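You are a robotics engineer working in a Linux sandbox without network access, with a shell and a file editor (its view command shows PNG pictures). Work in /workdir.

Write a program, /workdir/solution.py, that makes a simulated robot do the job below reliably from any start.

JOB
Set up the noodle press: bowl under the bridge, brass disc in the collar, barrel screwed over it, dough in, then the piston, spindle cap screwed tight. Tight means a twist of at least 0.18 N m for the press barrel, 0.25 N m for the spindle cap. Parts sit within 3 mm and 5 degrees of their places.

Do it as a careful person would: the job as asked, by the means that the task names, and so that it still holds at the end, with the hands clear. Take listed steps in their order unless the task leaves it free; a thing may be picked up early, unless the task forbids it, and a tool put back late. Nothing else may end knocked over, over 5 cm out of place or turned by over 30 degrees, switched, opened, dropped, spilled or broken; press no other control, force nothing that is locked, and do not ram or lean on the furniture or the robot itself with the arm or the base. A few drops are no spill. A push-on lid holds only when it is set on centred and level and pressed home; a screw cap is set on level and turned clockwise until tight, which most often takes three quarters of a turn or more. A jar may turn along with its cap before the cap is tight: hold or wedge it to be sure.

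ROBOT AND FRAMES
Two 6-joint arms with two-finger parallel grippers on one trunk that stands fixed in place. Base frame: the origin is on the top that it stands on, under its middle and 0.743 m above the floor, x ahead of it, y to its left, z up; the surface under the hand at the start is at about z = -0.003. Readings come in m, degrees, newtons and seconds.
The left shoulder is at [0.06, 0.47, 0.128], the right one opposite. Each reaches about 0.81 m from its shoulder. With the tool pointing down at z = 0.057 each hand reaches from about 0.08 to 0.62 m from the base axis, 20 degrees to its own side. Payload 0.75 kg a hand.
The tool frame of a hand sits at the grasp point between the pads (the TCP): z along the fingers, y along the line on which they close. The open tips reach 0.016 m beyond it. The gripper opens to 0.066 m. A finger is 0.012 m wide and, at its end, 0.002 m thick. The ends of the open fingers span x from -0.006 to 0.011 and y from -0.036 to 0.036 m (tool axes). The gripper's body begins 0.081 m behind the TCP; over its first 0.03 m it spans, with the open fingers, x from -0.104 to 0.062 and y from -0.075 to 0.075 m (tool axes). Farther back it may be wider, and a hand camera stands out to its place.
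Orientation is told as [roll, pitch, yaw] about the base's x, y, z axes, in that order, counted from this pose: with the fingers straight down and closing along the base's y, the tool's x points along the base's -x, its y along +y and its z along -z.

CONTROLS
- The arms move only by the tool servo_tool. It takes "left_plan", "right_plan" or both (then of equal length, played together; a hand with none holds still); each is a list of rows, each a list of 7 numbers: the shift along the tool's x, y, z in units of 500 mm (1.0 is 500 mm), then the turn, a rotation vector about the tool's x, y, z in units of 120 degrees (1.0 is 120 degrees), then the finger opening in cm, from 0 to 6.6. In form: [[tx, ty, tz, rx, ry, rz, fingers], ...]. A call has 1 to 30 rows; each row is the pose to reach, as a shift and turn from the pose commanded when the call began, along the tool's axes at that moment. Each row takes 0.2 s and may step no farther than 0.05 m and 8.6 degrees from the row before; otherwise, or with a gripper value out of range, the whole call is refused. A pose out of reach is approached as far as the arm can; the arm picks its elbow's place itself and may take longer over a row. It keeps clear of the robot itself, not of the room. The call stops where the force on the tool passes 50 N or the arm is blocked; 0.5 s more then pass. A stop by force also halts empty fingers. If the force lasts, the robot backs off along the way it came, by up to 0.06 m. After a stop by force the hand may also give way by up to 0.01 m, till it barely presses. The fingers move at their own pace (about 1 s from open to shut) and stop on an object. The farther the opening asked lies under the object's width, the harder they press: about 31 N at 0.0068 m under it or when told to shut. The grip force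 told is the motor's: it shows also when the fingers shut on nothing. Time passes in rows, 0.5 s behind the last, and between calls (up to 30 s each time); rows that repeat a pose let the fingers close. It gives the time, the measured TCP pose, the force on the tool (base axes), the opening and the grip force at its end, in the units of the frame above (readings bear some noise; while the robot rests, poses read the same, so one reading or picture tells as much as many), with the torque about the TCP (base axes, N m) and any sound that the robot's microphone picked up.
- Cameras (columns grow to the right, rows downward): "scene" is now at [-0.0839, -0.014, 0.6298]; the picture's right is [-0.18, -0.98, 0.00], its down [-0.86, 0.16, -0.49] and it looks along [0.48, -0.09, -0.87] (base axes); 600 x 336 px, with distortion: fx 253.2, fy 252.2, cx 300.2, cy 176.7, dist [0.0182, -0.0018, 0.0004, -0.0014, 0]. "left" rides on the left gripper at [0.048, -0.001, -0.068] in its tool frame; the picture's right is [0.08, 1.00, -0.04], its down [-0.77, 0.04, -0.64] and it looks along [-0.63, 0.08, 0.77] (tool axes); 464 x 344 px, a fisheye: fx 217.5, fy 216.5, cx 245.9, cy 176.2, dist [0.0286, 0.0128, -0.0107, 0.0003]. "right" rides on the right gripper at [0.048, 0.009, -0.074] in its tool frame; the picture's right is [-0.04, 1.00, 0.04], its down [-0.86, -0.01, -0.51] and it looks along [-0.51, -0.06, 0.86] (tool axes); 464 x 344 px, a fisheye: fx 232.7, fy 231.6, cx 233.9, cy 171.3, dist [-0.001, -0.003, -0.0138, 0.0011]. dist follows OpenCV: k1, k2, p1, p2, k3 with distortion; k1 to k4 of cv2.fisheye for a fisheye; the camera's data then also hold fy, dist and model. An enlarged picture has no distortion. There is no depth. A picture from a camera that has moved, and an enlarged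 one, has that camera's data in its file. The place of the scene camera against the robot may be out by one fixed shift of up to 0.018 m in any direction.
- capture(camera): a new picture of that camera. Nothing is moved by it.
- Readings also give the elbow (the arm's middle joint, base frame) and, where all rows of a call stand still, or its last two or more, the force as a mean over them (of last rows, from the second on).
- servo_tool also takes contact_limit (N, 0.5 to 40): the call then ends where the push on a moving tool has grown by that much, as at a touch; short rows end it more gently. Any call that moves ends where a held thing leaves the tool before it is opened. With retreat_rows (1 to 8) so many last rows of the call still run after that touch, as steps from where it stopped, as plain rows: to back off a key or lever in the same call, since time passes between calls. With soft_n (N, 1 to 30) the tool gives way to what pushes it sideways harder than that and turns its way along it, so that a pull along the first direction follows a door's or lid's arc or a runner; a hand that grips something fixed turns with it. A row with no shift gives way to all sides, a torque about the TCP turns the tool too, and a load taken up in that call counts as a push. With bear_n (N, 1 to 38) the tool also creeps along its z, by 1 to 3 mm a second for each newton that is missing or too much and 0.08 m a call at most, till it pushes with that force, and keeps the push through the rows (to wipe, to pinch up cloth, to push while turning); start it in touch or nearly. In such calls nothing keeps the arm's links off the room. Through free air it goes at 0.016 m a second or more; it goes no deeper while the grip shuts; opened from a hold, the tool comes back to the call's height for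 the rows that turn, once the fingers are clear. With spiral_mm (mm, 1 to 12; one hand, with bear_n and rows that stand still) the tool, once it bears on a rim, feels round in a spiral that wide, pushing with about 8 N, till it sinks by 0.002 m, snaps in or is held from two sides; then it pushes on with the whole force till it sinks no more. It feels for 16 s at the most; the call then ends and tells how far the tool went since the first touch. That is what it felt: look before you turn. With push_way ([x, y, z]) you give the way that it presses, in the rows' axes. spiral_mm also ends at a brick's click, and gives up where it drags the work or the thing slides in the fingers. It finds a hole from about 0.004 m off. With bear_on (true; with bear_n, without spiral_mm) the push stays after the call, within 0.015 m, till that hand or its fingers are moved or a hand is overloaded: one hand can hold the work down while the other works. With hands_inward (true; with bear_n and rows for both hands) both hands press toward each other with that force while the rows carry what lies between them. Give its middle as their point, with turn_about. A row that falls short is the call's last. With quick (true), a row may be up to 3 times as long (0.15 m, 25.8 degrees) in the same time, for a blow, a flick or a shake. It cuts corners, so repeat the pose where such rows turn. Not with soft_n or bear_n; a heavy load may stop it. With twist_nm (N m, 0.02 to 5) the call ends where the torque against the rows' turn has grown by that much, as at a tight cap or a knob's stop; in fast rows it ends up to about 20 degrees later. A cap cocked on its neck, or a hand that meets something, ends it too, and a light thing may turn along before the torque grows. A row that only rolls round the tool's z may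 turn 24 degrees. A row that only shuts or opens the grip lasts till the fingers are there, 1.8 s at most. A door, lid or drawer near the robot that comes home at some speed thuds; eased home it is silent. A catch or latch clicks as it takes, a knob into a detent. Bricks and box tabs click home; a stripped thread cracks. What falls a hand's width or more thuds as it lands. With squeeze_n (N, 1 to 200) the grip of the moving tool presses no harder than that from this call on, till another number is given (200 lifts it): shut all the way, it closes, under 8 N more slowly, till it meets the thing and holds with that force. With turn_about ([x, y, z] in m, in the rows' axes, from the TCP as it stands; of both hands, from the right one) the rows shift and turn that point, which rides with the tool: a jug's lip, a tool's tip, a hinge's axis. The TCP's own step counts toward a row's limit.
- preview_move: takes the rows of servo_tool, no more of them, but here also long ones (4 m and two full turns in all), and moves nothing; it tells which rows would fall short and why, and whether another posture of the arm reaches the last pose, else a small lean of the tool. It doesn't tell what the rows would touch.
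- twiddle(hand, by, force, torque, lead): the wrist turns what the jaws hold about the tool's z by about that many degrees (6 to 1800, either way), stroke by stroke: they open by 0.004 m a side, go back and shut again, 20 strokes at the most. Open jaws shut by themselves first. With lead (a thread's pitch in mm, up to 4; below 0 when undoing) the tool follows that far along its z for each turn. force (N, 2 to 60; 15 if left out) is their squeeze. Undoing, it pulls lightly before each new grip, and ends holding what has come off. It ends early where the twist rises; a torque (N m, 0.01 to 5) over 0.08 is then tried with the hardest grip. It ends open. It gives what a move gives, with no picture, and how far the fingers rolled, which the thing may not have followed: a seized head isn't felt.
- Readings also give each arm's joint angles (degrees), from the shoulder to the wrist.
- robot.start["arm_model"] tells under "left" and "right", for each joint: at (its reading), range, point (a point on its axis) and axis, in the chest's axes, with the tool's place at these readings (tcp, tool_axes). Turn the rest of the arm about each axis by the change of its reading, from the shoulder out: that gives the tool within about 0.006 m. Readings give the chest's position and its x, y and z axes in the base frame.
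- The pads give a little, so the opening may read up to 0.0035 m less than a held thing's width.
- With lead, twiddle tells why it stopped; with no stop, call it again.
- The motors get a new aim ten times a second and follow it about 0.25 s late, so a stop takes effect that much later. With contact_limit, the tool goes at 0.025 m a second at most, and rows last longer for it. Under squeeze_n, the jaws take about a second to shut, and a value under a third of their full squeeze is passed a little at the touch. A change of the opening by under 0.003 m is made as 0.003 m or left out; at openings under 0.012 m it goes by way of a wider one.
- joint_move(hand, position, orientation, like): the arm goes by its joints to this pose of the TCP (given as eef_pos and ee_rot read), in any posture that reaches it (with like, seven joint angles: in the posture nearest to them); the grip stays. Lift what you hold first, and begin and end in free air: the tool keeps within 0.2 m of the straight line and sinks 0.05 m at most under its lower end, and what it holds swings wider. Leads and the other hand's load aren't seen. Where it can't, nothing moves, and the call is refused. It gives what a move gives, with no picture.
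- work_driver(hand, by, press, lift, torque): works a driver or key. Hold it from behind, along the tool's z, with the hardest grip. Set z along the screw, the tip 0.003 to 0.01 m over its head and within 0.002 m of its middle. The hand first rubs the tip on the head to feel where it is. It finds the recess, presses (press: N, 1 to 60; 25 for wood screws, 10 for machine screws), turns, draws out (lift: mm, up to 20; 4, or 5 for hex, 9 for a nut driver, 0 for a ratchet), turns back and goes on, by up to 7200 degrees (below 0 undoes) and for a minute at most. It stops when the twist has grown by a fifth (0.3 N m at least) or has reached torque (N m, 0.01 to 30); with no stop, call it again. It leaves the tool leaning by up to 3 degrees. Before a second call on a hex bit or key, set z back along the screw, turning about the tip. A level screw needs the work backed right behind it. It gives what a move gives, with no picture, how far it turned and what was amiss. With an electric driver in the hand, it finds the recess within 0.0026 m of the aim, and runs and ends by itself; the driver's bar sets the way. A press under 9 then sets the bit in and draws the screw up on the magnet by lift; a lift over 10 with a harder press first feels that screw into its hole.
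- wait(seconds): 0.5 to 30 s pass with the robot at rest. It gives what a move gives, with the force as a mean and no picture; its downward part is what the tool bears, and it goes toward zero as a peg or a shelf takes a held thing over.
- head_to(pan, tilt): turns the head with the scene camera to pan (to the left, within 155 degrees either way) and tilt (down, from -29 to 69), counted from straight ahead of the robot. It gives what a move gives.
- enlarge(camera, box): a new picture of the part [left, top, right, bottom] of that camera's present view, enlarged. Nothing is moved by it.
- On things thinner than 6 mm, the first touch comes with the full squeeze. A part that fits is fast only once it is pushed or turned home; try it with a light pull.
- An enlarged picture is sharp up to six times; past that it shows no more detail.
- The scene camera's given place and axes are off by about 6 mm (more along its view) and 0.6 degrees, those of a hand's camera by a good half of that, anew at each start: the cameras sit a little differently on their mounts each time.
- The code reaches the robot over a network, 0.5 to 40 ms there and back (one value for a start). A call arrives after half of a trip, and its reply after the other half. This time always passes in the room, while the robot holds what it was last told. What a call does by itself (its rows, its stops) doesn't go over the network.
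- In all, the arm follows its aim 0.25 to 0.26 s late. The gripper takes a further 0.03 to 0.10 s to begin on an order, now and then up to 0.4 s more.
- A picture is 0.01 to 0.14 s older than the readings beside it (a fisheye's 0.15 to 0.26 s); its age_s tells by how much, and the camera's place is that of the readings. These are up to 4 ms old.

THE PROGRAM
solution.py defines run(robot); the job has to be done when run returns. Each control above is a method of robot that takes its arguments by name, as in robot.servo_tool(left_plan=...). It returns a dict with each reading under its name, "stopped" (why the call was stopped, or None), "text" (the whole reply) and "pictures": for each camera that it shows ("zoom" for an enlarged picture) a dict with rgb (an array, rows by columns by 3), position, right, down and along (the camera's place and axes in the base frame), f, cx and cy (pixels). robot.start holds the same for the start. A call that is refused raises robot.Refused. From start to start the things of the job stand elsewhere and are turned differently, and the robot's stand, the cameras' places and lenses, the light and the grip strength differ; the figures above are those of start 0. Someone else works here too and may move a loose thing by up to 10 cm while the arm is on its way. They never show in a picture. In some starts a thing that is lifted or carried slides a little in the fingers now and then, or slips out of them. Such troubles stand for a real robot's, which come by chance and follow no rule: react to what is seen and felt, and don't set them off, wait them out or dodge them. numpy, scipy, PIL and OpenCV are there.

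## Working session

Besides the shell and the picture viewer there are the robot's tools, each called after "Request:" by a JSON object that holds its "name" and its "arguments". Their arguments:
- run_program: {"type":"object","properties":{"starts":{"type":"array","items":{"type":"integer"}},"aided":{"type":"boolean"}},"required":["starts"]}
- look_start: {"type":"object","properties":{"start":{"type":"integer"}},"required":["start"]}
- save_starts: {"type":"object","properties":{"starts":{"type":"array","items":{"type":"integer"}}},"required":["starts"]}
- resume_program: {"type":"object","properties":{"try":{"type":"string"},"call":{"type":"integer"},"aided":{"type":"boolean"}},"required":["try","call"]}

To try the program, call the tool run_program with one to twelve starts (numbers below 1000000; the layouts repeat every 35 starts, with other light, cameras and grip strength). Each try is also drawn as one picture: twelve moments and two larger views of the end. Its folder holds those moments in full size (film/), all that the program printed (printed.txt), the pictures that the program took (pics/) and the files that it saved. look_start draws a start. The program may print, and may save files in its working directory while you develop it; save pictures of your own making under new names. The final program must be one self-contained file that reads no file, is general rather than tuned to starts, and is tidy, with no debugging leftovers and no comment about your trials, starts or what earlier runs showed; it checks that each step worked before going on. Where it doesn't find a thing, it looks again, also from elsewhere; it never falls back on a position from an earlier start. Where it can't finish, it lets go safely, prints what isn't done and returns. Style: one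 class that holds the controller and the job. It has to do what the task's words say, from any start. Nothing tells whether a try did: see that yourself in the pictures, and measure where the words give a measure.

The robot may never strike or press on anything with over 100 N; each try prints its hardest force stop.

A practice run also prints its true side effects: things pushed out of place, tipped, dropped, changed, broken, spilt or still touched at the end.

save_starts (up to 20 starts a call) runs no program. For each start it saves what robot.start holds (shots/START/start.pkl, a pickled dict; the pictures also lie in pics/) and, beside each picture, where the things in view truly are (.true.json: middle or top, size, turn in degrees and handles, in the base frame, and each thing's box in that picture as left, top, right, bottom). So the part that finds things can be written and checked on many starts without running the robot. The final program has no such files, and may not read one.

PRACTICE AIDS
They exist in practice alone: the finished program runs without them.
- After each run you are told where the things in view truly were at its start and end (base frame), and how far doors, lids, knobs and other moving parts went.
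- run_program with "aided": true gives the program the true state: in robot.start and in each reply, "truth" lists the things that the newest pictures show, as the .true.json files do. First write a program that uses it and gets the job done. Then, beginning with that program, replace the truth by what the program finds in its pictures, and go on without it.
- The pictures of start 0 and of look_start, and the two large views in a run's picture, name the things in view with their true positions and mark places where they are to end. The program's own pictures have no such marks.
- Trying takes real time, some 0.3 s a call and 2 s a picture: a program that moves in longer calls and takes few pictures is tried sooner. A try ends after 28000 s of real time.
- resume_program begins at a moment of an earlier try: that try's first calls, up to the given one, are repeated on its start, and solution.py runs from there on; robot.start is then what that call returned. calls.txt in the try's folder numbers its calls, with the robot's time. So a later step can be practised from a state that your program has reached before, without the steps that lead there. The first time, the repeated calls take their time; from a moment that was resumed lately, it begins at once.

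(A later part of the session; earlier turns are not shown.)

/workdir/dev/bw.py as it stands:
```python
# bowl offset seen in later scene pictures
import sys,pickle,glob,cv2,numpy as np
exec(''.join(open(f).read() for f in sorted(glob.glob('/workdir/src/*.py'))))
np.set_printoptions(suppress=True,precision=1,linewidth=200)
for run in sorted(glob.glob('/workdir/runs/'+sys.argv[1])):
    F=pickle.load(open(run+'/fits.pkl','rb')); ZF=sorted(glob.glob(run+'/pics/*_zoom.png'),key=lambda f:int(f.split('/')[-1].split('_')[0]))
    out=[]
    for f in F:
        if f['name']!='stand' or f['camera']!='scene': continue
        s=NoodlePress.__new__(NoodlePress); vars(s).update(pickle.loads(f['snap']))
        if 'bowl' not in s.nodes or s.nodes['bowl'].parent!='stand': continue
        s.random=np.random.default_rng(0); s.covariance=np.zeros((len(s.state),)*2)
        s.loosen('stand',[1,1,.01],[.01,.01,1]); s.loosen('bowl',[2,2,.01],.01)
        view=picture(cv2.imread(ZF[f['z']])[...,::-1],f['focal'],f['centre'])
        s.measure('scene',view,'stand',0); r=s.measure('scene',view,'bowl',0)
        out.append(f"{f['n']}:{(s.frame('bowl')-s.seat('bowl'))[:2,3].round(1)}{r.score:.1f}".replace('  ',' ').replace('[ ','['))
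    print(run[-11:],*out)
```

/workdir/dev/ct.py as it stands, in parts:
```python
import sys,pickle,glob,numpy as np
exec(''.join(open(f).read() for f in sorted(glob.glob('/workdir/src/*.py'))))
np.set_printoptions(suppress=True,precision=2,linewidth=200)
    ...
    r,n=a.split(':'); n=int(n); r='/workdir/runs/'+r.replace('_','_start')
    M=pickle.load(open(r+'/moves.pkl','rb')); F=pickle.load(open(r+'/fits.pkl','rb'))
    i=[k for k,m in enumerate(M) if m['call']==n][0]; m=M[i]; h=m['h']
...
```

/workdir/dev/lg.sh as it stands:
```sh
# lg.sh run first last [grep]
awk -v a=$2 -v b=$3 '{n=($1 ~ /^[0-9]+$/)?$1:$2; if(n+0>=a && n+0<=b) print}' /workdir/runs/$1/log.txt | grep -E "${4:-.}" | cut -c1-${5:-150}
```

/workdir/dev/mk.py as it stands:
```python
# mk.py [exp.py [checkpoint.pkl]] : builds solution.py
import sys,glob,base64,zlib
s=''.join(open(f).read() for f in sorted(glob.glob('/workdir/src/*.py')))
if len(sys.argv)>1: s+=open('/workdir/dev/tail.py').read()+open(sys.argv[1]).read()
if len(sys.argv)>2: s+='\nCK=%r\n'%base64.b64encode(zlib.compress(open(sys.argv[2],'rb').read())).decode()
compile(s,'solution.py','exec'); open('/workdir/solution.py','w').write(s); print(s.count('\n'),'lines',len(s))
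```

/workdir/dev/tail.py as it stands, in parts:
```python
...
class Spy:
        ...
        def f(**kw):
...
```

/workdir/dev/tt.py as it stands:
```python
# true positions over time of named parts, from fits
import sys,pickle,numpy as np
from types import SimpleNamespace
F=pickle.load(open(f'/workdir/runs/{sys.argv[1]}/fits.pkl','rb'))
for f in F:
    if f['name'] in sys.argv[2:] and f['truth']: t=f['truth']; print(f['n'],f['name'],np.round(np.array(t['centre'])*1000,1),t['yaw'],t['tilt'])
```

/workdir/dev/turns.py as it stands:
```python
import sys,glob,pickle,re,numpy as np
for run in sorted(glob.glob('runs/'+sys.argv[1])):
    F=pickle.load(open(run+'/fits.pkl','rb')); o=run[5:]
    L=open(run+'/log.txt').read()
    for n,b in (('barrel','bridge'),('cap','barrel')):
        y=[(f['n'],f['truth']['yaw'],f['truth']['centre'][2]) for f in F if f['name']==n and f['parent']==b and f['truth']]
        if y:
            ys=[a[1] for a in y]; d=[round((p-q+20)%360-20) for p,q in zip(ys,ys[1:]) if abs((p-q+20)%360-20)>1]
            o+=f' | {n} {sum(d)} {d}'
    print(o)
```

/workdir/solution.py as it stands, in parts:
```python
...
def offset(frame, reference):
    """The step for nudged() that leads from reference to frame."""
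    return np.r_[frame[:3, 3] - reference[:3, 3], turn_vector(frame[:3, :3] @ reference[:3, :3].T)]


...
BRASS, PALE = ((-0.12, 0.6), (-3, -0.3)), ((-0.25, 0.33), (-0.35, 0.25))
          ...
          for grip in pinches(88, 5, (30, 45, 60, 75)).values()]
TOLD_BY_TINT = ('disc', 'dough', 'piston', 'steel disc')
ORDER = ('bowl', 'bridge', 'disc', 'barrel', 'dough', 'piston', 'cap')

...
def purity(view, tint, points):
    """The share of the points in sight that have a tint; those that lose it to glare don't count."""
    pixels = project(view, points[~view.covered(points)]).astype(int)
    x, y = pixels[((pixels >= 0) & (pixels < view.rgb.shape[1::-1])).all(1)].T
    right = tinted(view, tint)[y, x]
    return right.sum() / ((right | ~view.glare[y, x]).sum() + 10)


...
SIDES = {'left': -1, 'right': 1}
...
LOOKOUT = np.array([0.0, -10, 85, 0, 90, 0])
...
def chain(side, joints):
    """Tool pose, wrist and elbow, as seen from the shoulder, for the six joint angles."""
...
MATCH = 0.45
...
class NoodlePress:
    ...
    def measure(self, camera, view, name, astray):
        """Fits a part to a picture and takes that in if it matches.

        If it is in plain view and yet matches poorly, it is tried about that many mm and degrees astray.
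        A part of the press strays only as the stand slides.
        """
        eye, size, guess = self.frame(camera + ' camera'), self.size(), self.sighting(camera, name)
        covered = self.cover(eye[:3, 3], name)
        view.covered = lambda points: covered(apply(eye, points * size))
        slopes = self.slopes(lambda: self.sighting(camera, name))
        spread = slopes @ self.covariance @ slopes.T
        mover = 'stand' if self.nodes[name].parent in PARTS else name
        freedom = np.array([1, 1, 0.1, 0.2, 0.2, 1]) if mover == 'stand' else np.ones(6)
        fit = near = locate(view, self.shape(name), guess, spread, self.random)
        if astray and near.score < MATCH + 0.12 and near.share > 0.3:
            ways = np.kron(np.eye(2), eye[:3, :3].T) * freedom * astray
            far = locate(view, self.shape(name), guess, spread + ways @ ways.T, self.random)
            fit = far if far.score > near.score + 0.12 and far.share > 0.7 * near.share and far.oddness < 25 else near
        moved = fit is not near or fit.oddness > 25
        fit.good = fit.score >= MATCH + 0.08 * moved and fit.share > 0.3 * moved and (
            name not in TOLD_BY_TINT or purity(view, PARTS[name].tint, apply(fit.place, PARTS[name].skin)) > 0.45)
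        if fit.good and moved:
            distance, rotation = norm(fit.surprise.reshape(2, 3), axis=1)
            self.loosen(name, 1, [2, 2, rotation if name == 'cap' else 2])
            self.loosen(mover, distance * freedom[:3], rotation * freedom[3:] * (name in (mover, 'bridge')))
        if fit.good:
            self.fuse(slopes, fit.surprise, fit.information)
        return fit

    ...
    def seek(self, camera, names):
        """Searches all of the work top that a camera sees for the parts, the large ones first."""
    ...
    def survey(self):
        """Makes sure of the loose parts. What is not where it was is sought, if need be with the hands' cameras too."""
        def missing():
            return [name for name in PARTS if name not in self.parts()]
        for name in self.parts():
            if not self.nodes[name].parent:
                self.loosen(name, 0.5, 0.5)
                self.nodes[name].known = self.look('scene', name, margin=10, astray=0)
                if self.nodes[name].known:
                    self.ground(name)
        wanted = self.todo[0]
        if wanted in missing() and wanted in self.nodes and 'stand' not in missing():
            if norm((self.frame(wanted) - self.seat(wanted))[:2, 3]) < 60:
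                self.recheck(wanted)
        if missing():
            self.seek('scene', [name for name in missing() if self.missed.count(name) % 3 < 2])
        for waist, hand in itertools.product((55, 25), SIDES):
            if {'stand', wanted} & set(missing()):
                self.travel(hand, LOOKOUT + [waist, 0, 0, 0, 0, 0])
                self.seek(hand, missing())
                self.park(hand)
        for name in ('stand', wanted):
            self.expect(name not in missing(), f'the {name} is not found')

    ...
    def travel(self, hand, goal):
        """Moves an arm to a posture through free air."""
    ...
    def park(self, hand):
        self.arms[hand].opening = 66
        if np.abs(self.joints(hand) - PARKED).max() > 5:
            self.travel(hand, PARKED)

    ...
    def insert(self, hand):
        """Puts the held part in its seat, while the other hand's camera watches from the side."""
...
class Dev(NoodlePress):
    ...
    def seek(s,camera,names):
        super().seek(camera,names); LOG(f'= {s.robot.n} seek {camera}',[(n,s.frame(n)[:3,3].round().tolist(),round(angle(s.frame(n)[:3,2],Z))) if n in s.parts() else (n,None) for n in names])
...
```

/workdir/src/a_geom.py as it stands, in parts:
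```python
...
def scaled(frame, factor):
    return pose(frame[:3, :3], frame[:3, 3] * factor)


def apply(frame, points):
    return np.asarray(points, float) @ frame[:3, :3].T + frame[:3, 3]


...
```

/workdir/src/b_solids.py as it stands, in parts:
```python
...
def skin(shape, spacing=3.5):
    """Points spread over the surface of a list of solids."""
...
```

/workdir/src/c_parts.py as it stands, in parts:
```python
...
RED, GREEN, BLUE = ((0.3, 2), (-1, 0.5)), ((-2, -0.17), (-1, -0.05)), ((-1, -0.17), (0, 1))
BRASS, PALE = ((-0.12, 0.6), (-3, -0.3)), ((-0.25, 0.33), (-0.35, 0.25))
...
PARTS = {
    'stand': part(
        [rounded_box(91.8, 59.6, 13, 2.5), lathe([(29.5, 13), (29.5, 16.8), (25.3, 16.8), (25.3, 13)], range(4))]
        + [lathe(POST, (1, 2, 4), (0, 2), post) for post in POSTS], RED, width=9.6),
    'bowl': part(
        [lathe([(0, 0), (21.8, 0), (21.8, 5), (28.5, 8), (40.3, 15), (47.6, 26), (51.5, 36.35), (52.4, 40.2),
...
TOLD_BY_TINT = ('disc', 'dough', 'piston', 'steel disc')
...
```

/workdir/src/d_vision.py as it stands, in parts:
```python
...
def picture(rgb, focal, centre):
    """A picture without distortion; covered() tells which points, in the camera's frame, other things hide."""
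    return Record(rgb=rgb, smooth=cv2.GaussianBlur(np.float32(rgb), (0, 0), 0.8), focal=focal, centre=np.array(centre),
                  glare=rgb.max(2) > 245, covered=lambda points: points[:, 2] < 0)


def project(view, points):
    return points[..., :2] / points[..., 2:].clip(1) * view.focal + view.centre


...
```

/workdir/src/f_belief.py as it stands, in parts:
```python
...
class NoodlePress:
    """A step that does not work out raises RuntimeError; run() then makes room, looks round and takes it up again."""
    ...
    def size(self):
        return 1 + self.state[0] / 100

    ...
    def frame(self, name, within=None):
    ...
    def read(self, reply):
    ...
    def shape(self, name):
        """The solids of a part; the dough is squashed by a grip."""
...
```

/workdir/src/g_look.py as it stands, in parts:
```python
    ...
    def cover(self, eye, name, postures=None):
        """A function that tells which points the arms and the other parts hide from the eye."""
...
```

```bash
cd /workdir; python3 dev/turns.py '032*' | cut -c1-120; python3 dev/bw.py '032*' | sed -E 's/ .* ([0-9]+:)/ \1/'; for s in 44 65 38; do python3 dev/tt.py 032_start$s stand | cut -d' ' -f1,3- | awk '{k=$NF} k!=p{print} {p=k}' | tr '\n' ';'; echo; done; grep SETBACK runs/032*/log.txt | cut -c10-190
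```

```text
032_start37 | barrel 753 [330, 329, 94] | cap 753 [284, 180, 177, 112]
032_start38 | barrel 751 [331, 331, 89] | cap 749 [261, 181, 179, 128]
032_start41 | barrel 608 [331, 277] | cap 608 [209, 182, 181, 36]
032_start44 | barrel 871 [329, 331, 209, 2] | cap 858 [173, 188, 183, 132, 182]
032_start50 | barrel 705 [329, 327, 49] | cap 708 [151, 181, 180, 179, 17]
032_start52 | barrel 725 [331, 329, 65] | cap 724 [261, 177, 183, 103]
032_start65 | barrel 750 [332, 330, 88] | cap 750 [251, 173, 181, 145]
032_start67 | barrel 786 [329, 332, 125] | cap 785 [209, 179, 183, 180, 34]
032_start70 | barrel 814 [330, 331, 153] | cap 814 [246, 181, 179, 180, 28]
032_start71 | barrel 755 [329, 330, 96] | cap 757 [184, 180, 181, 176, 36]
032_start83 | barrel 767 [331, 331, 105] | cap 768 [185, 179, 181, 181, 42]
032_start86 | barrel 795 [328, 327, 140] | cap 797 [243, 180, 180, 179, 15]
032_start37 527:[-0.1 1. ]0.8
032_start38 498:[3.2 0.3]0.9
032_start41 480:[0.6 -1.5]0.7
032_start44 768:[-2.9 -0.8]0.8
032_start50 587:[-0.9 0.7]0.7
032_start52 501:[-0.6 -0.5]0.9
032_start65 586:[-0.7 -0.2]0.8
032_start67 649:[-0.4 0.8]0.9
032_start70 591:[1.3 1.3]0.8
032_start71 517:[0.1 1.4]0.6
032_start83 538:[1.2 1. ]0.7
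032_start86 660:[-1.4 -1.1]0.9
11 [154.  53.  46.] -86.0 6;
11 [200. -79.  46.] -159.0 1;
11 [219. -16.  53.] -10.0 1;
start37/log.txt:== 99 t178.6 SETBACK stopped in row 6 (right hand): the held thing left the tool pick reach move send expect
start44/log.txt:== 596 t864.2 SETBACK stopped in row 2 (left hand): the held thing left the tool screw stroke wind send expect
start44/log.txt:== 760 t1073.2 SETBACK stopped in row 1 (left hand): the held thing left the tool screw stroke wind send expect
start67/log.txt:== 98 t181.3 SETBACK there is no way to take the bridge
start67/log.txt:== 114 t181.3 SETBACK there is no way to take the bridge
start70/log.txt:== 144 t238.3 SETBACK the disc is not where it was pick grasp sight
start70/log.txt:== 204 t321.3 SETBACK stopped in row 7 (left hand): the held thing left the tool pick reach move send expect
start70/log.txt:== 231 t360.7 SETBACK stopped in row 7 (right hand): the held thing left the tool pick reach move send expect
start70/log.txt:== 232 t361.6 SETBACK stopped in row 1 (right hand): the held thing left the tool unload grip send expect
start86/log.txt:== 82 t131.7 SETBACK the bowl is not where it was pick grasp sight
start86/log.txt:== 223 t297.6 SETBACK stopped in row 5 (right hand): the held thing left the tool pick reach move send expect
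```

View /workdir/runs/032_start44/film.png

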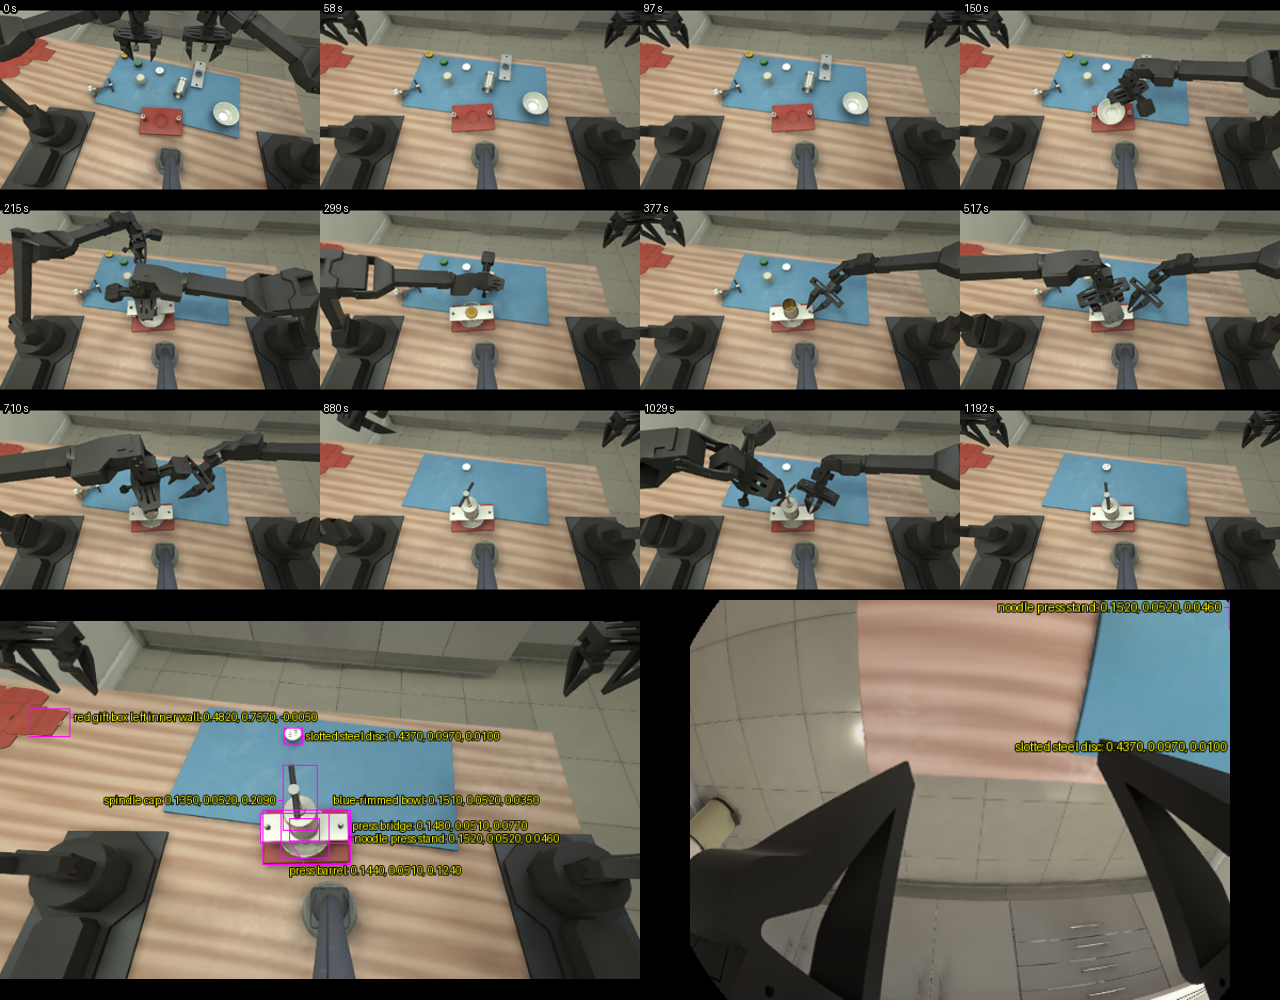

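```bash
cd /workdir && grep -E "wind|stroke|seated cap" runs/032_start44/log.txt | cut -c1-150 | tail -12; echo; grep -E "seek|route|SETB" runs/032_start67/log.txt | cut -c1-330 | head -9; sh dev/lg.sh 032_start67 88 132 'look scene (bridge|stand)' 150; echo; grep -E "seek" runs/032_start86/log.txt | cut -c1-200 | tail -n +2
cat > dev/bo.py <<'E'
# true and believed offset of the bowl at its last look
import sys,pickle,glob,numpy as np
exec(''.join(open(f).read() for f in sorted(glob.glob('/workdir/src/*.py'))))
for run in sorted(glob.glob('/workdir/runs/'+sys.argv[1])):
    try: F=pickle.load(open(run+'/fits.pkl','rb'))
    except FileNotFoundError: continue
    i=max(i for i,f in enumerate(F) if f['name']=='bowl' and f['truth']); b=F[i]['truth']; st=[f for f in F[:i] if f['name']=='stand' and f['truth']][-1]['truth']
    s=NoodlePress.__new__(NoodlePress); vars(s).update(pickle.loads(F[i+1]['snap'])); R=s.frame('stand')[:3,:3]
    t=R.T@(np.subtract(b['centre'],st['centre'])*1000); e=apply(s.frame('bowl','stand'),21.6*Z)
    n=sum('seated bowl' in l for l in open(run+'/log.txt'))
    print(f"{run[14:].replace('start','')} {norm(t[:2]):.1f}/{norm(e[:2]):.1f}/{norm(s.frame('bowl','stand')[:2,3]):.1f} n{n}",end='; ')
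E
python3 dev/bo.py '0{29,31,32}*'; python3 dev/bo.py '029*'; python3 dev/bo.py '03[12]*'
```

```text
= 528 seated cap True [-0.2 -0.1 4.6] 0.4
= 596 wind n52 med9 max29 17 20 19 23 27 19 22 21 29 23 25 23 19 17 | F [-1. 2. 0.] brace [-1. -0. 0.]
== 596 t864.2 SETBACK stopped in row 2 (left hand): the held thing left the tool screw stroke wind send expect
= 662 wind n45 med6 max19 5 11 8 19 16 14 12 16 12 12 4 7 9 14 | F [-1. -0. 3.] brace [-0. -0. -0.]
= 665 stroke 187.5 False [0. 0.1 3.5]
= 712 wind n42 med4 max17 7 5 4 11 13 17 14 9 16 8 11 9 3 3 | F [-1. 1. -0.] brace [0. 0. -0.]
= 715 stroke 178.5 False [0.1 0.1 2.4]
= 760 wind n39 med6 max25 2 7 10 9 3 12 8 22 22 18 25 22 17 6 | F [-1. 4. 3.] brace [-0. -0. -0.]
== 760 t1073.2 SETBACK stopped in row 1 (left hand): the held thing left the tool screw stroke wind send expect
= 831 wind n51 med7 max62 7 17 9 23 22 35 30 40 44 38 49 50 56 62 | F [-3. 1. 4.] brace [-0. -0. -0.]
= 834 stroke 187.5 True [0.3 0.7 1.4]
= 838 seated cap True [-0. 0.1 -0.3] 0.9

= 23 seek scene [('stand', [220.0, 41.0, 13.0], 1), ('bowl', [118.0, -161.0, 8.0], 12), ('bridge', [392.0, -216.0, -9.0], 10), ('disc', [406.0, 280.0, 12.0], 1), ('barrel', [226.0, 324.0, 42.0], 98), ('dough', [320.0, 258.0, 13.0], 1), ('piston', [371.0, -30.0, 12.0], 1), ('cap', [356.0, 158.0, 44.0], 103), ('steel disc', [405.0
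= route bowl cost 0.3 ('right', 18) None
= route bridge cost inf None None
== 98 t181.3 SETBACK there is no way to take the bridge
= 114 seek scene [('bridge', [403.0, -220.0, -15.0], 9), ('disc', [420.0, 285.0, 2.0], 1), ('barrel', [236.0, 330.0, 33.0], 99), ('dough', [332.0, 262.0, 4.0], 1), ('piston', [384.0, -31.0, 3.0], 0), ('cap', [369.0, 161.0, 36.0], 104), ('steel disc', [422.0, 99.0, -23.0], 3)]
= route bridge cost inf None None
== 114 t181.3 SETBACK there is no way to take the bridge
= 121 seek scene []
= 140 seek left [('bridge', [389.0, -215.0, 2.0], 0), ('disc', None), ('barrel', None), ('dough', [331.0, 261.0, 4.0], 0), ('piston', [383.0, -32.0, 3.0], 0), ('cap', [368.0, 160.0, 36.0], 104), ('steel disc', [418.0, 282.0, 3.0], 1)]
 91 look scene stand sc 0.82 sh 0.65 odd 0 [0.1 0. 0.4 -0.1 0. 0.] err [-5.9 1. 0.9] tilt 0.4/0
 92 look scene bridge sc 0.60 sh 1.00 odd 0 [0.1 0.2 0.2 -0. 0.2 -0.1] err [6. -3.4 -17.6] tilt 10.8/0
 99 look scene stand sc 0.83 sh 0.65 odd 0 [0. 0. 0.3 -0. -0. 0.] err [-6. 1. 0.9] tilt 0.4/0
 106 look scene bridge sc 0.58 sh 1.00 odd 3 [1.1 0.1 1. -0.8 4.6 -2.3] err [6.8 -3.5 -18.2] tilt 8.9/0
 107 look scene bridge sc 0.60 sh 1.00 odd 3 [0.7 0.8 -0.4 -1. 5. -2.5] err [6.5 -3.5 -18.5] tilt 10.1/0
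 108 look scene bridge sc 0.59 sh 1.00 odd 11 [10.3 -4.9 31.4 1.2 6.9 -6.] err [5. -2.7 -16.3] tilt 9.2/0
 115 look scene stand sc 0.82 sh 0.65 odd 0 [-0. 0. 0.3 -0. 0. 0.] err [-6.4 1.3 1.1] tilt 0.4/0

= 53 seek scene [('disc', None)]
= 80 seek scene [('disc', None)]
= 99 seek scene [('bowl', [218.0, -256.0, 3.0], 1), ('disc', None)]
= 146 seek scene [('disc', None)]
= 197 seek scene [('disc', None), ('cap', [114.0, 356.0, 23.0], 97)]
= 204 seek left [('disc', None)]
= 213 seek right [('disc', [293.0, -226.0, 3.0], 0)]
= 243 seek scene [('disc', None)]
= 254 seek left [('disc', None)]
= 263 seek right [('disc', [290.0, -226.0, 3.0], 0)]
= 306 seek scene [('steel disc', [393.0, 72.0, -18.0], 2)]
029_10 1.0/0.9/0.7 n2; 029_11 2.2/2.2/2.1 n2; 029_16 1.0/1.3/1.0 n2; 029_17 0.9/1.2/0.9 n2; 029_19 0.1/0.7/0.5 n2; 029_2 0.0/0.3/0.4 n2; 029_21 0.0/0.4/0.4 n2; 029_22 0.0/0.2/0.1 n2; 029_24 2.2/2.2/1.9 n2; 029_25 2.2/1.4/1.1 n2; 029_34 1.4/0.4/0.6 n2; 029_39 1.4/1.3/1.1 n6; 031_27 1.5/0.3/0.3 n2; 031_28 0.8/0.4/0.5 n2; 031_30 1.3/1.3/1.1 n2; 031_31 0.9/1.6/1.4 n10; 031_32 1.0/0.4/0.3 n6; 031_33 1.4/1.2/1.3 n2; 031_36 2.2/2.1/2.2 n6; 031_47 1.3/1.2/1.1 n2; 031_48 1.4/1.6/1.5 n2; 031_51 0.0/0.7/0.5 n2; 031_57 1.0/1.6/1.5 n2; 032_37 1.4/1.9/1.7 n2; 032_38 2.0/1.8/1.6 n2; 032_41 1.2/1.0/0.8 n2; 032_44 1.4/1.1/0.9 n2; 032_50 1.0/0.7/0.5 n2; 032_52 0.9/0.6/0.2 n2; 032_65 1.3/0.2/0.2 n2; 032_67 0.9/0.8/0.7 n2; 032_70 2.2/2.0/1.8 n6; 032_71 2.2/2.1/1.9 n2; 032_83 2.2/2.0/1.8 n10; 032_86 0.0/0.5/0.4 n2; 
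```

```bash
cd /workdir && cat dev/crop.py | head -20; grep "look scene disc" runs/032_start86/log.txt | head -5 | cut -c1-150; python3 dev/crop.py 032_86:disc 032_67:bridge
```

```text
# crop.py run:name ... : plan-view crops round the true place
import sys,glob,pickle,json
exec(''.join(open(f).read() for f in sorted(glob.glob('/workdir/src/*.py')))+open('dev/tail.py').read())
sys.path.insert(0,'dev'); from mont import mont
ims=[];lab=[]
for a in sys.argv[1:]:
    run,n=a.split(':'); run='runs/'+run.replace('_','_start'); F=pickle.load(open(run+'/fits.pkl','rb')); T={}
    for f in F:
        if f['truth']: T.setdefault(f['name'],f['truth'])
    ZF=sorted(glob.glob(f'{run}/pics/*_zoom.png'),key=lambda f:int(f.split('/')[-1].split('_')[0]))[:6]
    s=NoodlePress.__new__(NoodlePress); vars(s).update(pickle.loads(F[0]['snap'])); it=iter(ZF)
    def snap(c,p):
        z=next(it); j=json.load(open(z[:-3]+'json')); return picture(cv2.imread(z)[...,::-1].copy(),j['f'],(j['cx'],j['cy']))
    s.snap=snap; view=s.plan_view('scene'); c=project(view,apply(inverse(view.frame),np.array(T[n]['centre'])*1000))
    cr=lambda im:cv2.resize(cv2.getRectSubPix(im,(140,140),tuple(map(float,c))),None,fx=1.6,fy=1.6,interpolation=cv2.INTER_CUBIC)
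    ims+=[np.vstack([cr(view.rgb[...,::-1].copy()),cr(np.uint8(tinted(view,PARTS[n].tint))[...,None].repeat(3,2)*255)])]; lab+=[a]
mont(ims,'view/a.png',4,1,lab)
 22 look scene disc BAD 0.67 sh 1.00 odd 0 [1.5 0.1 4.2 1.5 0.2 -0.1] err [-4. -1.5 2.2] tilt 0.7/0
 23 look scene disc BAD 0.72 sh 1.00 odd 0 [0.9 0.1 3.1 1.9 -1. 0.5] err [-4.1 -1.4 2.4] tilt 1.6/0
 24 look scene disc BAD 0.69 sh 1.00 odd 1 [2.2 0.2 5.4 0.4 1.8 -0.9] err [-4.8 -0.9 3.6] tilt 2.4/0
 25 look scene disc BAD 0.67 sh 1.00 odd 1 [2.9 0. 7.5 0.8 1.9 -1.] err [-5.7 -0.3 5.1] tilt 2.7/0
 51 look scene disc BAD 0.54 sh 1.00 odd 3 [-2.5 -5.5 30.6 3.8 0. -0.] err [81.8 294.5 4.1] tilt 0.8/0
```

View /workdir/view/a.png

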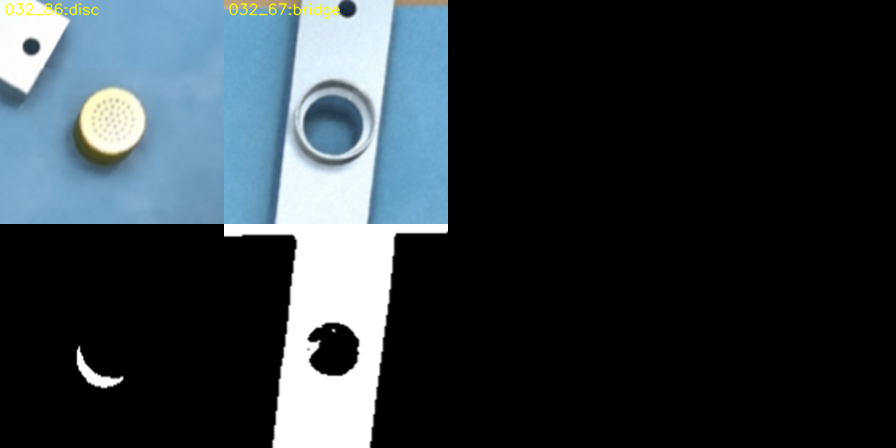

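```bash
cd /workdir && cat > dev/pur.py <<'E'
import sys,pickle,glob,cv2,numpy as np,collections
exec(''.join(open(f).read() for f in sorted(glob.glob('/workdir/src/*.py'))))
D=[]
for run in sorted(glob.glob('/workdir/runs/02[6-9]*')+glob.glob('/workdir/runs/03[1-9]*')):
    try: F=pickle.load(open(run+'/fits.pkl','rb'))
    except Exception: continue
    ZF=sorted(glob.glob(run+'/pics/*_zoom.png'),key=lambda f:int(f.split('/')[-1].split('_')[0])); cnt=collections.Counter()
    for f in F:
        n=f['name']
        if n not in TOLD_BY_TINT or f['fit']['score']<.5: continue
        s=NoodlePress.__new__(NoodlePress); vars(s).update(pickle.loads(f['snap'])); eye=s.frame(f['camera']+' camera'); c=apply(eye@scaled(f['fit']['place'],s.size()),PARTS[n].skin[:,2].max()/2*Z)
        if f['truth'] and norm(c-np.array(f['truth']['centre'])*1000)>25: continue
        if not f['truth'] and (n!='steel disc' or not f['fit']['good']): continue
        cnt[n,f['camera']]+=1
        if f['camera']=='scene' and cnt[n,'scene']>2: continue
        view=picture(cv2.imread(ZF[f['z']])[...,::-1],f['focal'],f['centre']); P=apply(f['fit']['place'],PARTS[n].skin)
        P=P[~s.cover(eye[:3,3],n)(apply(eye,P*s.size()))]; px=project(view,P).astype(int); x,y=px[((px>=0)&(px<view.rgb.shape[1::-1])).all(1)].T
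        D.append((run[14:],f['n'],n,f['camera'],view.rgb[y,x],view.smooth[y,x]))
pickle.dump(D,open('/tmp/pur.pkl','wb')); print(len(D))
E
python3 dev/pur.py; cat > dev/pur2.py <<'E'
import pickle,glob,numpy as np
exec(''.join(open(f).read() for f in sorted(glob.glob('/workdir/src/[a-c]*.py'))))
D=pickle.load(open('/tmp/pur.pkl','rb'))
def pur(d,tint,g):
    r=np.log((d[5][:,::2]+10)/(d[5][:,1:2]+10)); ok=((r>np.min(tint,1))&(r<np.max(tint,1))).all(1)
    return ok.sum()/((ok|(d[4].max(1,initial=0)<=g)).sum()+10)
d=[d for d in D if d[0]=='032_start86' and d[2]=='disc'][0]; print(np.percentile(d[4],[30,50,70,90],0), np.percentile(np.log((d[5][:,2]+10)/(d[5][:,1]+10)),[10,30,50,70,90]).round(2))
for tint,g in [(BRASS,245),(BRASS,230),(((-.12,.6),(-3,-.22)),245),(((-.12,.6),(-3,-.22)),235),(((-.12,.6),(-3,-.18)),240)]:
    lo=sorted((round(pur(d,tint,g),2),d[0][2:].replace('start',''),d[3][0]) for d in D if d[2]=='disc')[:5]; hi=sorted((round(pur(d,tint,g),2),d[0][2:].replace('start',''),d[3][0]) for d in D if d[2]=='steel disc')[-4:]
    print(tint[1][1],g,'disc',*['%.2f %s%s'%x for x in lo],'| steel',*['%.2f %s%s'%x for x in hi])
for n in('dough','piston','steel disc'): print(n,*['%.2f %s%s'%x for x in sorted((pur(d,PARTS[n].tint,245),d[0][2:].replace('start',''),d[3][0]) for d in D if d[2]==n)[:6]])
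E
python3 dev/pur2.py
```

```text
2088
[[118.8 118.4  94. ]
 [239.  234.  200. ]
 [255.  252.  222. ]
 [255.  254.  239. ]] [-0.5  -0.2  -0.12 -0.07 -0.04]
-0.3 245 disc 0.00 2_67r 0.00 2_67r 0.00 2_67r 0.00 2_67r 0.13 2_67l | steel 0.31 2_86s 0.33 2_86s 0.36 8_7s 0.36 8_7s
-0.3 230 disc 0.00 2_67r 0.00 2_67r 0.00 2_67r 0.00 2_67r 0.14 2_67l | steel 0.34 2_86s 0.35 2_86s 0.36 8_7s 0.36 8_7s
-0.22 245 disc 0.00 2_67r 0.00 2_67r 0.00 2_67r 0.01 2_67r 0.18 2_67l | steel 0.40 2_86s 0.42 2_86s 0.43 8_7s 0.45 8_7s
-0.22 235 disc 0.00 2_67r 0.00 2_67r 0.00 2_67r 0.01 2_67r 0.18 2_67l | steel 0.42 2_86s 0.43 8_7s 0.44 2_86s 0.46 8_7s
-0.18 240 disc 0.00 2_67r 0.00 2_67r 0.00 2_67r 0.01 2_67r 0.22 2_67l | steel 0.48 2_86s 0.48 8_7s 0.49 2_86s 0.49 8_7s
dough 0.76 1_32l 0.77 2_67l 0.77 9_19r 0.78 1_28l 0.79 7_9l 0.80 2_67l
piston 0.12 1_36r 0.32 9_21r 0.43 2_86r 0.55 1_51l 0.61 2_65l 0.63 9_11l
steel disc 0.43 7_15l 0.43 2_50l 0.61 9_19r 0.63 8_5r 0.63 8_18l 0.64 2_50r
```

```bash
cd /workdir && cat >> dev/pur2.py <<'E'
print()
for d in D:
    p=pur(d,PARTS[d[2]].tint,245)
    if d[2] in('disc','piston') and p<.6: print(d[0][2:].replace('start',''),d[1],d[2],d[3][0],len(d[4]),'%.2f %.2f'%(p,pur(d,PARTS[d[2]].tint,230)),np.median(d[4],0).astype(int) if len(d[4]) else '',end='; ')
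E
python3 dev/pur2.py | tail -1
```

```text
8_5 18 disc s 469 0.60 0.61 [251 252 169]; 9_16 179 disc l 373 0.60 0.60 [87 61 28]; 9_16 183 disc l 356 0.57 0.57 [80 57 29]; 9_17 162 disc r 469 0.55 0.55 [164 144  78]; 9_21 466 piston r 322 0.32 0.33 [114 125 112]; 9_22 180 disc l 431 0.59 0.59 [88 65 24]; 9_22 191 disc l 431 0.58 0.58 [100  77  27]; 9_22 193 disc l 429 0.60 0.60 [97 73 24]; 1_36 191 disc r 427 0.59 0.59 [107  80  37]; 1_36 196 disc r 359 0.57 0.57 [106  83  39]; 1_36 200 disc r 361 0.54 0.54 [120  96  69]; 1_36 251 piston r 54 0.12 0.12 [ 99 108  78]; 1_48 18 disc s 469 0.55 0.57 [237 231 153]; 1_48 33 disc s 469 0.55 0.56 [237 231 153]; 1_51 21 disc s 469 0.50 0.51 [253 252 174]; 1_51 36 disc s 469 0.50 0.52 [253 251 175]; 1_51 498 piston l 497 0.55 0.55 [64 80 68]; 1_57 98 disc r 469 0.60 0.60 [254 237 145]; 1_57 138 disc r 469 0.57 0.57 [254 254 154]; 1_57 151 disc l 425 0.59 0.59 [99 80 31]; 2_41 168 disc r 408 0.60 0.60 [113  79  41]; 2_44 134 disc l 469 0.58 0.65 [180 156  81]; 2_50 100 disc r 237 0.50 0.50 [100  88  57]; 2_52 138 disc r 469 0.55 0.62 [200 162  99]; 2_52 140 disc r 469 0.58 0.58 [165 132  83]; 2_52 151 disc l 438 0.55 0.55 [90 68 38]; 2_65 149 disc l 405 0.58 0.58 [111  75  37]; 2_67 22 disc s 469 0.54 0.56 [207 210 148]; 2_67 35 disc s 469 0.53 0.55 [204 209 147]; 2_67 136 disc l 469 0.31 0.32 [253 253 226]; 2_67 137 disc l 469 0.13 0.17 [221 227 192]; 2_67 138 disc l 469 0.14 0.14 [212 218 185]; 2_67 139 disc l 469 0.14 0.31 [232 238 205]; 2_67 207 disc r 69 0.00 0.00 [ 77 101  97]; 2_67 208 disc r 297 0.50 0.50 [112 107  52]; 2_67 209 disc r 67 0.00 0.00 [75 95 90]; 2_67 210 disc r 68 0.00 0.00 [72 93 88]; 2_67 211 disc r 68 0.00 0.00 [72 93 86]; 2_67 220 disc l 368 0.55 0.55 [118 122  71]; 2_70 178 disc l 384 0.57 0.57 [105  75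  33]; 2_70 182 disc l 289 0.51 0.51 [102  74  47]; 2_70 186 disc l 357 0.49 0.49 [116  98  64]; 2_86 22 disc s 469 0.32 0.34 [239 234 200]; 2_86 23 disc s 469 0.30 0.32 [242 237 200]; 2_86 219 disc r 241 0.59 0.59 [114  98  57]; 2_86 266 disc r 232 0.55 0.56 [178 156  98]; 2_86 269 disc r 233 0.55 0.55 [192 171 105]; 2_86 608 piston r 442 0.43 0.43 [109 136 105]; 
```

```bash
cd /workdir && cat > dev/pur3.py <<'E'
exec(open('dev/pur2.py').read().split("d=[d for")[0])
D=[d for d in D if len(d[4])>100]
def uniq(L):
    o={}
    for x in L: o.setdefault(x[1:],x[0])
    return ['%.2f %s%s'%(v,*k) for k,v in o.items()][:5]
for lo,hi,b in [(-.12,.6,-.3),(-.2,.6,-.4),(-.2,.6,-.5),(-.2,.6,-.6),(-.2,.3,-.3),(-.2,.2,-.3),(-.2,.2,-.2),(-.2,.12,-.12)]:
    t=((lo,hi),(-3,b)); f=lambda n:sorted((pur(d,t,245),d[0][2:].replace('start',''),d[3][0]) for d in D if d[2]==n and not(n!='disc' and d[0]=='032_start67' and d[3]=='left'))
    print(lo,hi,b,'disc',*uniq(f('disc')),'| steel',*uniq(f('steel disc')[::-1]))
E
python3 dev/pur3.py
```

```text
-0.12 0.6 -0.3 disc 0.13 2_67l 0.30 2_86s 0.49 2_70l 0.50 2_50r 0.50 2_67r | steel 0.36 8_7s 0.33 2_86s 0.00 9_39s 0.00 9_34s 0.00 9_25s
-0.2 0.6 -0.4 disc 0.13 2_67l 0.26 2_86s 0.27 1_51s 0.32 1_48s 0.35 2_52r | steel 0.29 8_7s 0.27 2_86s 0.00 9_39s 0.00 9_34s 0.00 9_25s
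-0.2 0.6 -0.5 disc 0.06 2_67l 0.07 1_48s 0.15 1_51s 0.17 2_67s 0.19 2_86s | steel 0.21 8_7s 0.20 2_86s 0.00 9_39s 0.00 9_34s 0.00 9_25s
-0.2 0.6 -0.6 disc 0.00 2_50s 0.03 2_52r 0.03 2_52s 0.03 1_48s 0.04 2_67l | steel 0.07 2_86s 0.04 8_7s 0.00 9_39s 0.00 9_34s 0.00 9_25s
-0.2 0.3 -0.3 disc 0.02 1_51l 0.03 2_65r 0.03 8_7l 0.03 8_7r 0.05 1_51r | steel 0.36 8_7s 0.34 2_86s 0.00 9_39s 0.00 9_34s 0.00 9_25s
-0.2 0.2 -0.3 disc 0.00 1_51r 0.00 2_65r 0.00 7_15l 0.00 7_6l 0.00 7_8r | steel 0.34 2_86s 0.26 8_7s 0.00 9_39s 0.00 9_34s 0.00 9_25s
-0.2 0.2 -0.2 disc 0.00 2_65r 0.00 8_7l 0.00 8_8r 0.00 1_51r 0.00 1_51l | steel 0.51 2_86s 0.36 8_7s 0.00 8_5r 0.00 9_39s 0.00 9_34s
-0.2 0.12 -0.12 disc 0.00 1_51l 0.00 1_51r 0.00 2_38r 0.00 2_65r 0.00 6_6l | steel 0.67 2_86s 0.50 1_28s 0.43 8_5r 0.37 8_7s 0.06 9_19s
```

```bash
cd /workdir && cat >> dev/pur3.py <<'E'
print('dough as green',*uniq(sorted(((pur(d,GREEN,245),d[0][2:].replace('start',''),d[3][0]) for d in D if d[2]=='dough'),reverse=True)),'steel as green',*uniq(sorted(((pur(d,GREEN,245),d[0][2:].replace('start',''),d[3][0]) for d in D if d[2]=='steel disc'),reverse=True)),'dough as brass',*uniq(sorted(((pur(d,BRASS,245),d[0][2:].replace('start',''),d[3][0]) for d in D if d[2]=='dough'),reverse=True)),'piston as brass',*uniq(sorted(((pur(d,BRASS,245),d[0][2:].replace('start',''),d[3][0]) for d in D if d[2]=='piston'),reverse=True)))
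E
python3 dev/pur3.py | tail -1; grep -h "seek" runs/028_start7/log.txt runs/032_start86/log.txt | grep -o "('\(steel \)\?disc', \[[^]]*\]" | head -8; sh dev/lg.sh 032_start67 204 214 'look|SETB' 130
```

```text
dough as green 0.02 2_65r 0.01 1_28r 0.01 1_30r 0.01 6_1r 0.01 9_21r steel as green 0.04 2_86s 0.00 9_39s 0.00 9_34s 0.00 9_25s 0.00 9_24s dough as brass 0.30 1_28l 0.29 1_28s 0.21 8_5l 0.16 8_5s 0.15 8_7l piston as brass 0.15 8_8s 0.15 7_8s 0.11 6_1l 0.10 8_29l 0.09 6_1r
('steel disc', [295.0, 190.0, 3.0]
('disc', [295.0, 179.0, 10.0]
('steel disc', [418.0, 24.0, -22.0]
('steel disc', [292.0, -227.0, 3.0]
('disc', [293.0, -226.0, 3.0]
('disc', [290.0, -226.0, 3.0]
('steel disc', [393.0, 72.0, -18.0]
 204 look right barrel BAD 0.00 sh 0.00 odd 0 [0. 0. 0. 0. 0. 0.] err [60.1 -18.4 -1.2] tilt 93.0/100
 205 look right barrel BAD 0.34 sh 1.00 odd 1 [9.1 0.5 -8.3 0.8 1. -1.3] err [291.1 -674.6 25.9] tilt 86.8/100
 206 look right barrel BAD 0.11 sh 0.33 odd 3 [-9.5 16.7 -10.9 -3.2 2.8 -1.9] err [-183.9 -442.2 -0.2] tilt 92.2/100
 207 look right disc BAD 0.82 sh 0.34 odd 1 [3.2 -2.8 13.3 -0.3 -0.3 -0.5] err [-6.7 -0.7 1.5] tilt 0.6/0
 208 look right disc sc 0.55 sh 1.00 odd 0 [-0.8 -2.2 -6.6 0.3 -0. 0.] err [-10.1 -6.3 3.7] tilt 0.8/0
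 209 look right disc BAD 0.80 sh 0.29 odd 1 [3.7 -2.9 16.3 0.5 -0.3 -0.4] err [-6.6 -0.6 1.5] tilt 0.4/0
 210 look right disc BAD 0.80 sh 0.30 odd 1 [3.6 -2.8 16. 0.1 -0.5 -0.6] err [-6.7 -0.8 1.6] tilt 0.6/0
 211 look right disc BAD 0.79 sh 0.32 odd 1 [3.5 -2.9 15.5 0.5 -0.5 -0.6] err [-6.7 -1. 1.7] tilt 0.5/0
```

```bash
cd /workdir && python3 - <<'E'
import sys; sys.path.insert(0,'/workdir/dev'); from ed import *
sub('c',"TOLD_BY_TINT = ('disc', 'dough', 'piston', 'steel disc')\n","""# Parts of like shape are told apart by the share of their surface that has a tint: at least and at most so much.
MARKS = {'disc': (BRASS, 0.1, 1), 'steel disc': (BRASS, 0, 0.1), 'dough': (PALE, 0.45, 1), 'piston': (GREEN, 0.25, 1)}
""")
sub('g','''        fit.good = fit.score >= MATCH + 0.08 * moved and fit.share > 0.3 * moved and (
            name not in TOLD_BY_TINT or purity(view, PARTS[name].tint, apply(fit.place, PARTS[name].skin)) > 0.45)
''','''        fit.good = fit.score >= MATCH + 0.08 * moved and fit.share > 0.3 * moved
        if fit.good and name in MARKS:
            tint, least, most = MARKS[name]
            fit.good = least <= purity(view, tint, apply(fit.place, PARTS[name].skin)) <= most
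''')
sub('g','''        if missing():
            self.seek('scene', [name for name in missing() if self.missed.count(name) % 3 < 2])
        for waist, hand in itertools.product((55, 25), SIDES):
            if {'stand', wanted} & set(missing()):
                self.travel(hand, LOOKOUT + [waist, 0, 0, 0, 0, 0])
                self.seek(hand, missing())
                self.park(hand)
''','''        outlooks = [(0, 'scene'), *itertools.product((55, 25), SIDES)]
        misled = self.missed.count(wanted) % 3 == 2
        for waist, camera in outlooks[1:] + outlooks[:1] if misled else outlooks:
            if camera == 'scene' and missing():
                self.seek(camera, missing())
            elif {'stand', wanted} & set(missing()):
                self.travel(camera, LOOKOUT + [waist, 0, 0, 0, 0, 0])
                self.seek(camera, missing())
                self.park(camera)
''')
E
python3 dev/mk.py >/dev/null; awk 'length>120 {print FNR": "$0}' solution.py
python3 - <<'E'
# unexpected forces and misses in free moves
import pickle,glob,numpy as np
exec(''.join(open(f).read() for f in sorted(glob.glob('/workdir/src/[a-e]*.py'))))
for r in sorted(glob.glob('/workdir/runs/032*')):
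    for m in pickle.load(open(r+'/moves.pkl','rb')):
        if abs(m['F'][2])>13 or norm(m['F'])>21: sd=SIDES[m['h']]; print(r[23:],m['call'],m['load'],m['n'],'T'*m['touching'],np.round(m['F']).astype(int).tolist(),offset(chain(sd,m['q'])[0],chain(sd,m['want'])[0])[:3].round().astype(int).tolist(),int(m['q'][2]),end='; ')
E
grep -h TEXT runs/03[12]*/log.txt | sed -E 's/^TEXT [0-9]+ //; s/[0-9.]+/N/g' | cut -c1-160 | sort | uniq -c
```

```text
      1 ['heard: thud', 'stopped in row N (right hand): the held thing left the tool; the commanded pose is now the measured one']
      6 ['stopped in row N (left hand): the held thing left the tool; the commanded pose is now the measured one']
      4 ['stopped in row N (right hand): the held thing left the tool; the commanded pose is now the measured one']
```

```bash
cd /workdir && python3 dev/mk.py && grep -n -i -E "truth|pickle|open\(|start [0-9]" solution.py; cp solution.py dev/final_a.py
```

```text
1484 lines 78635
```

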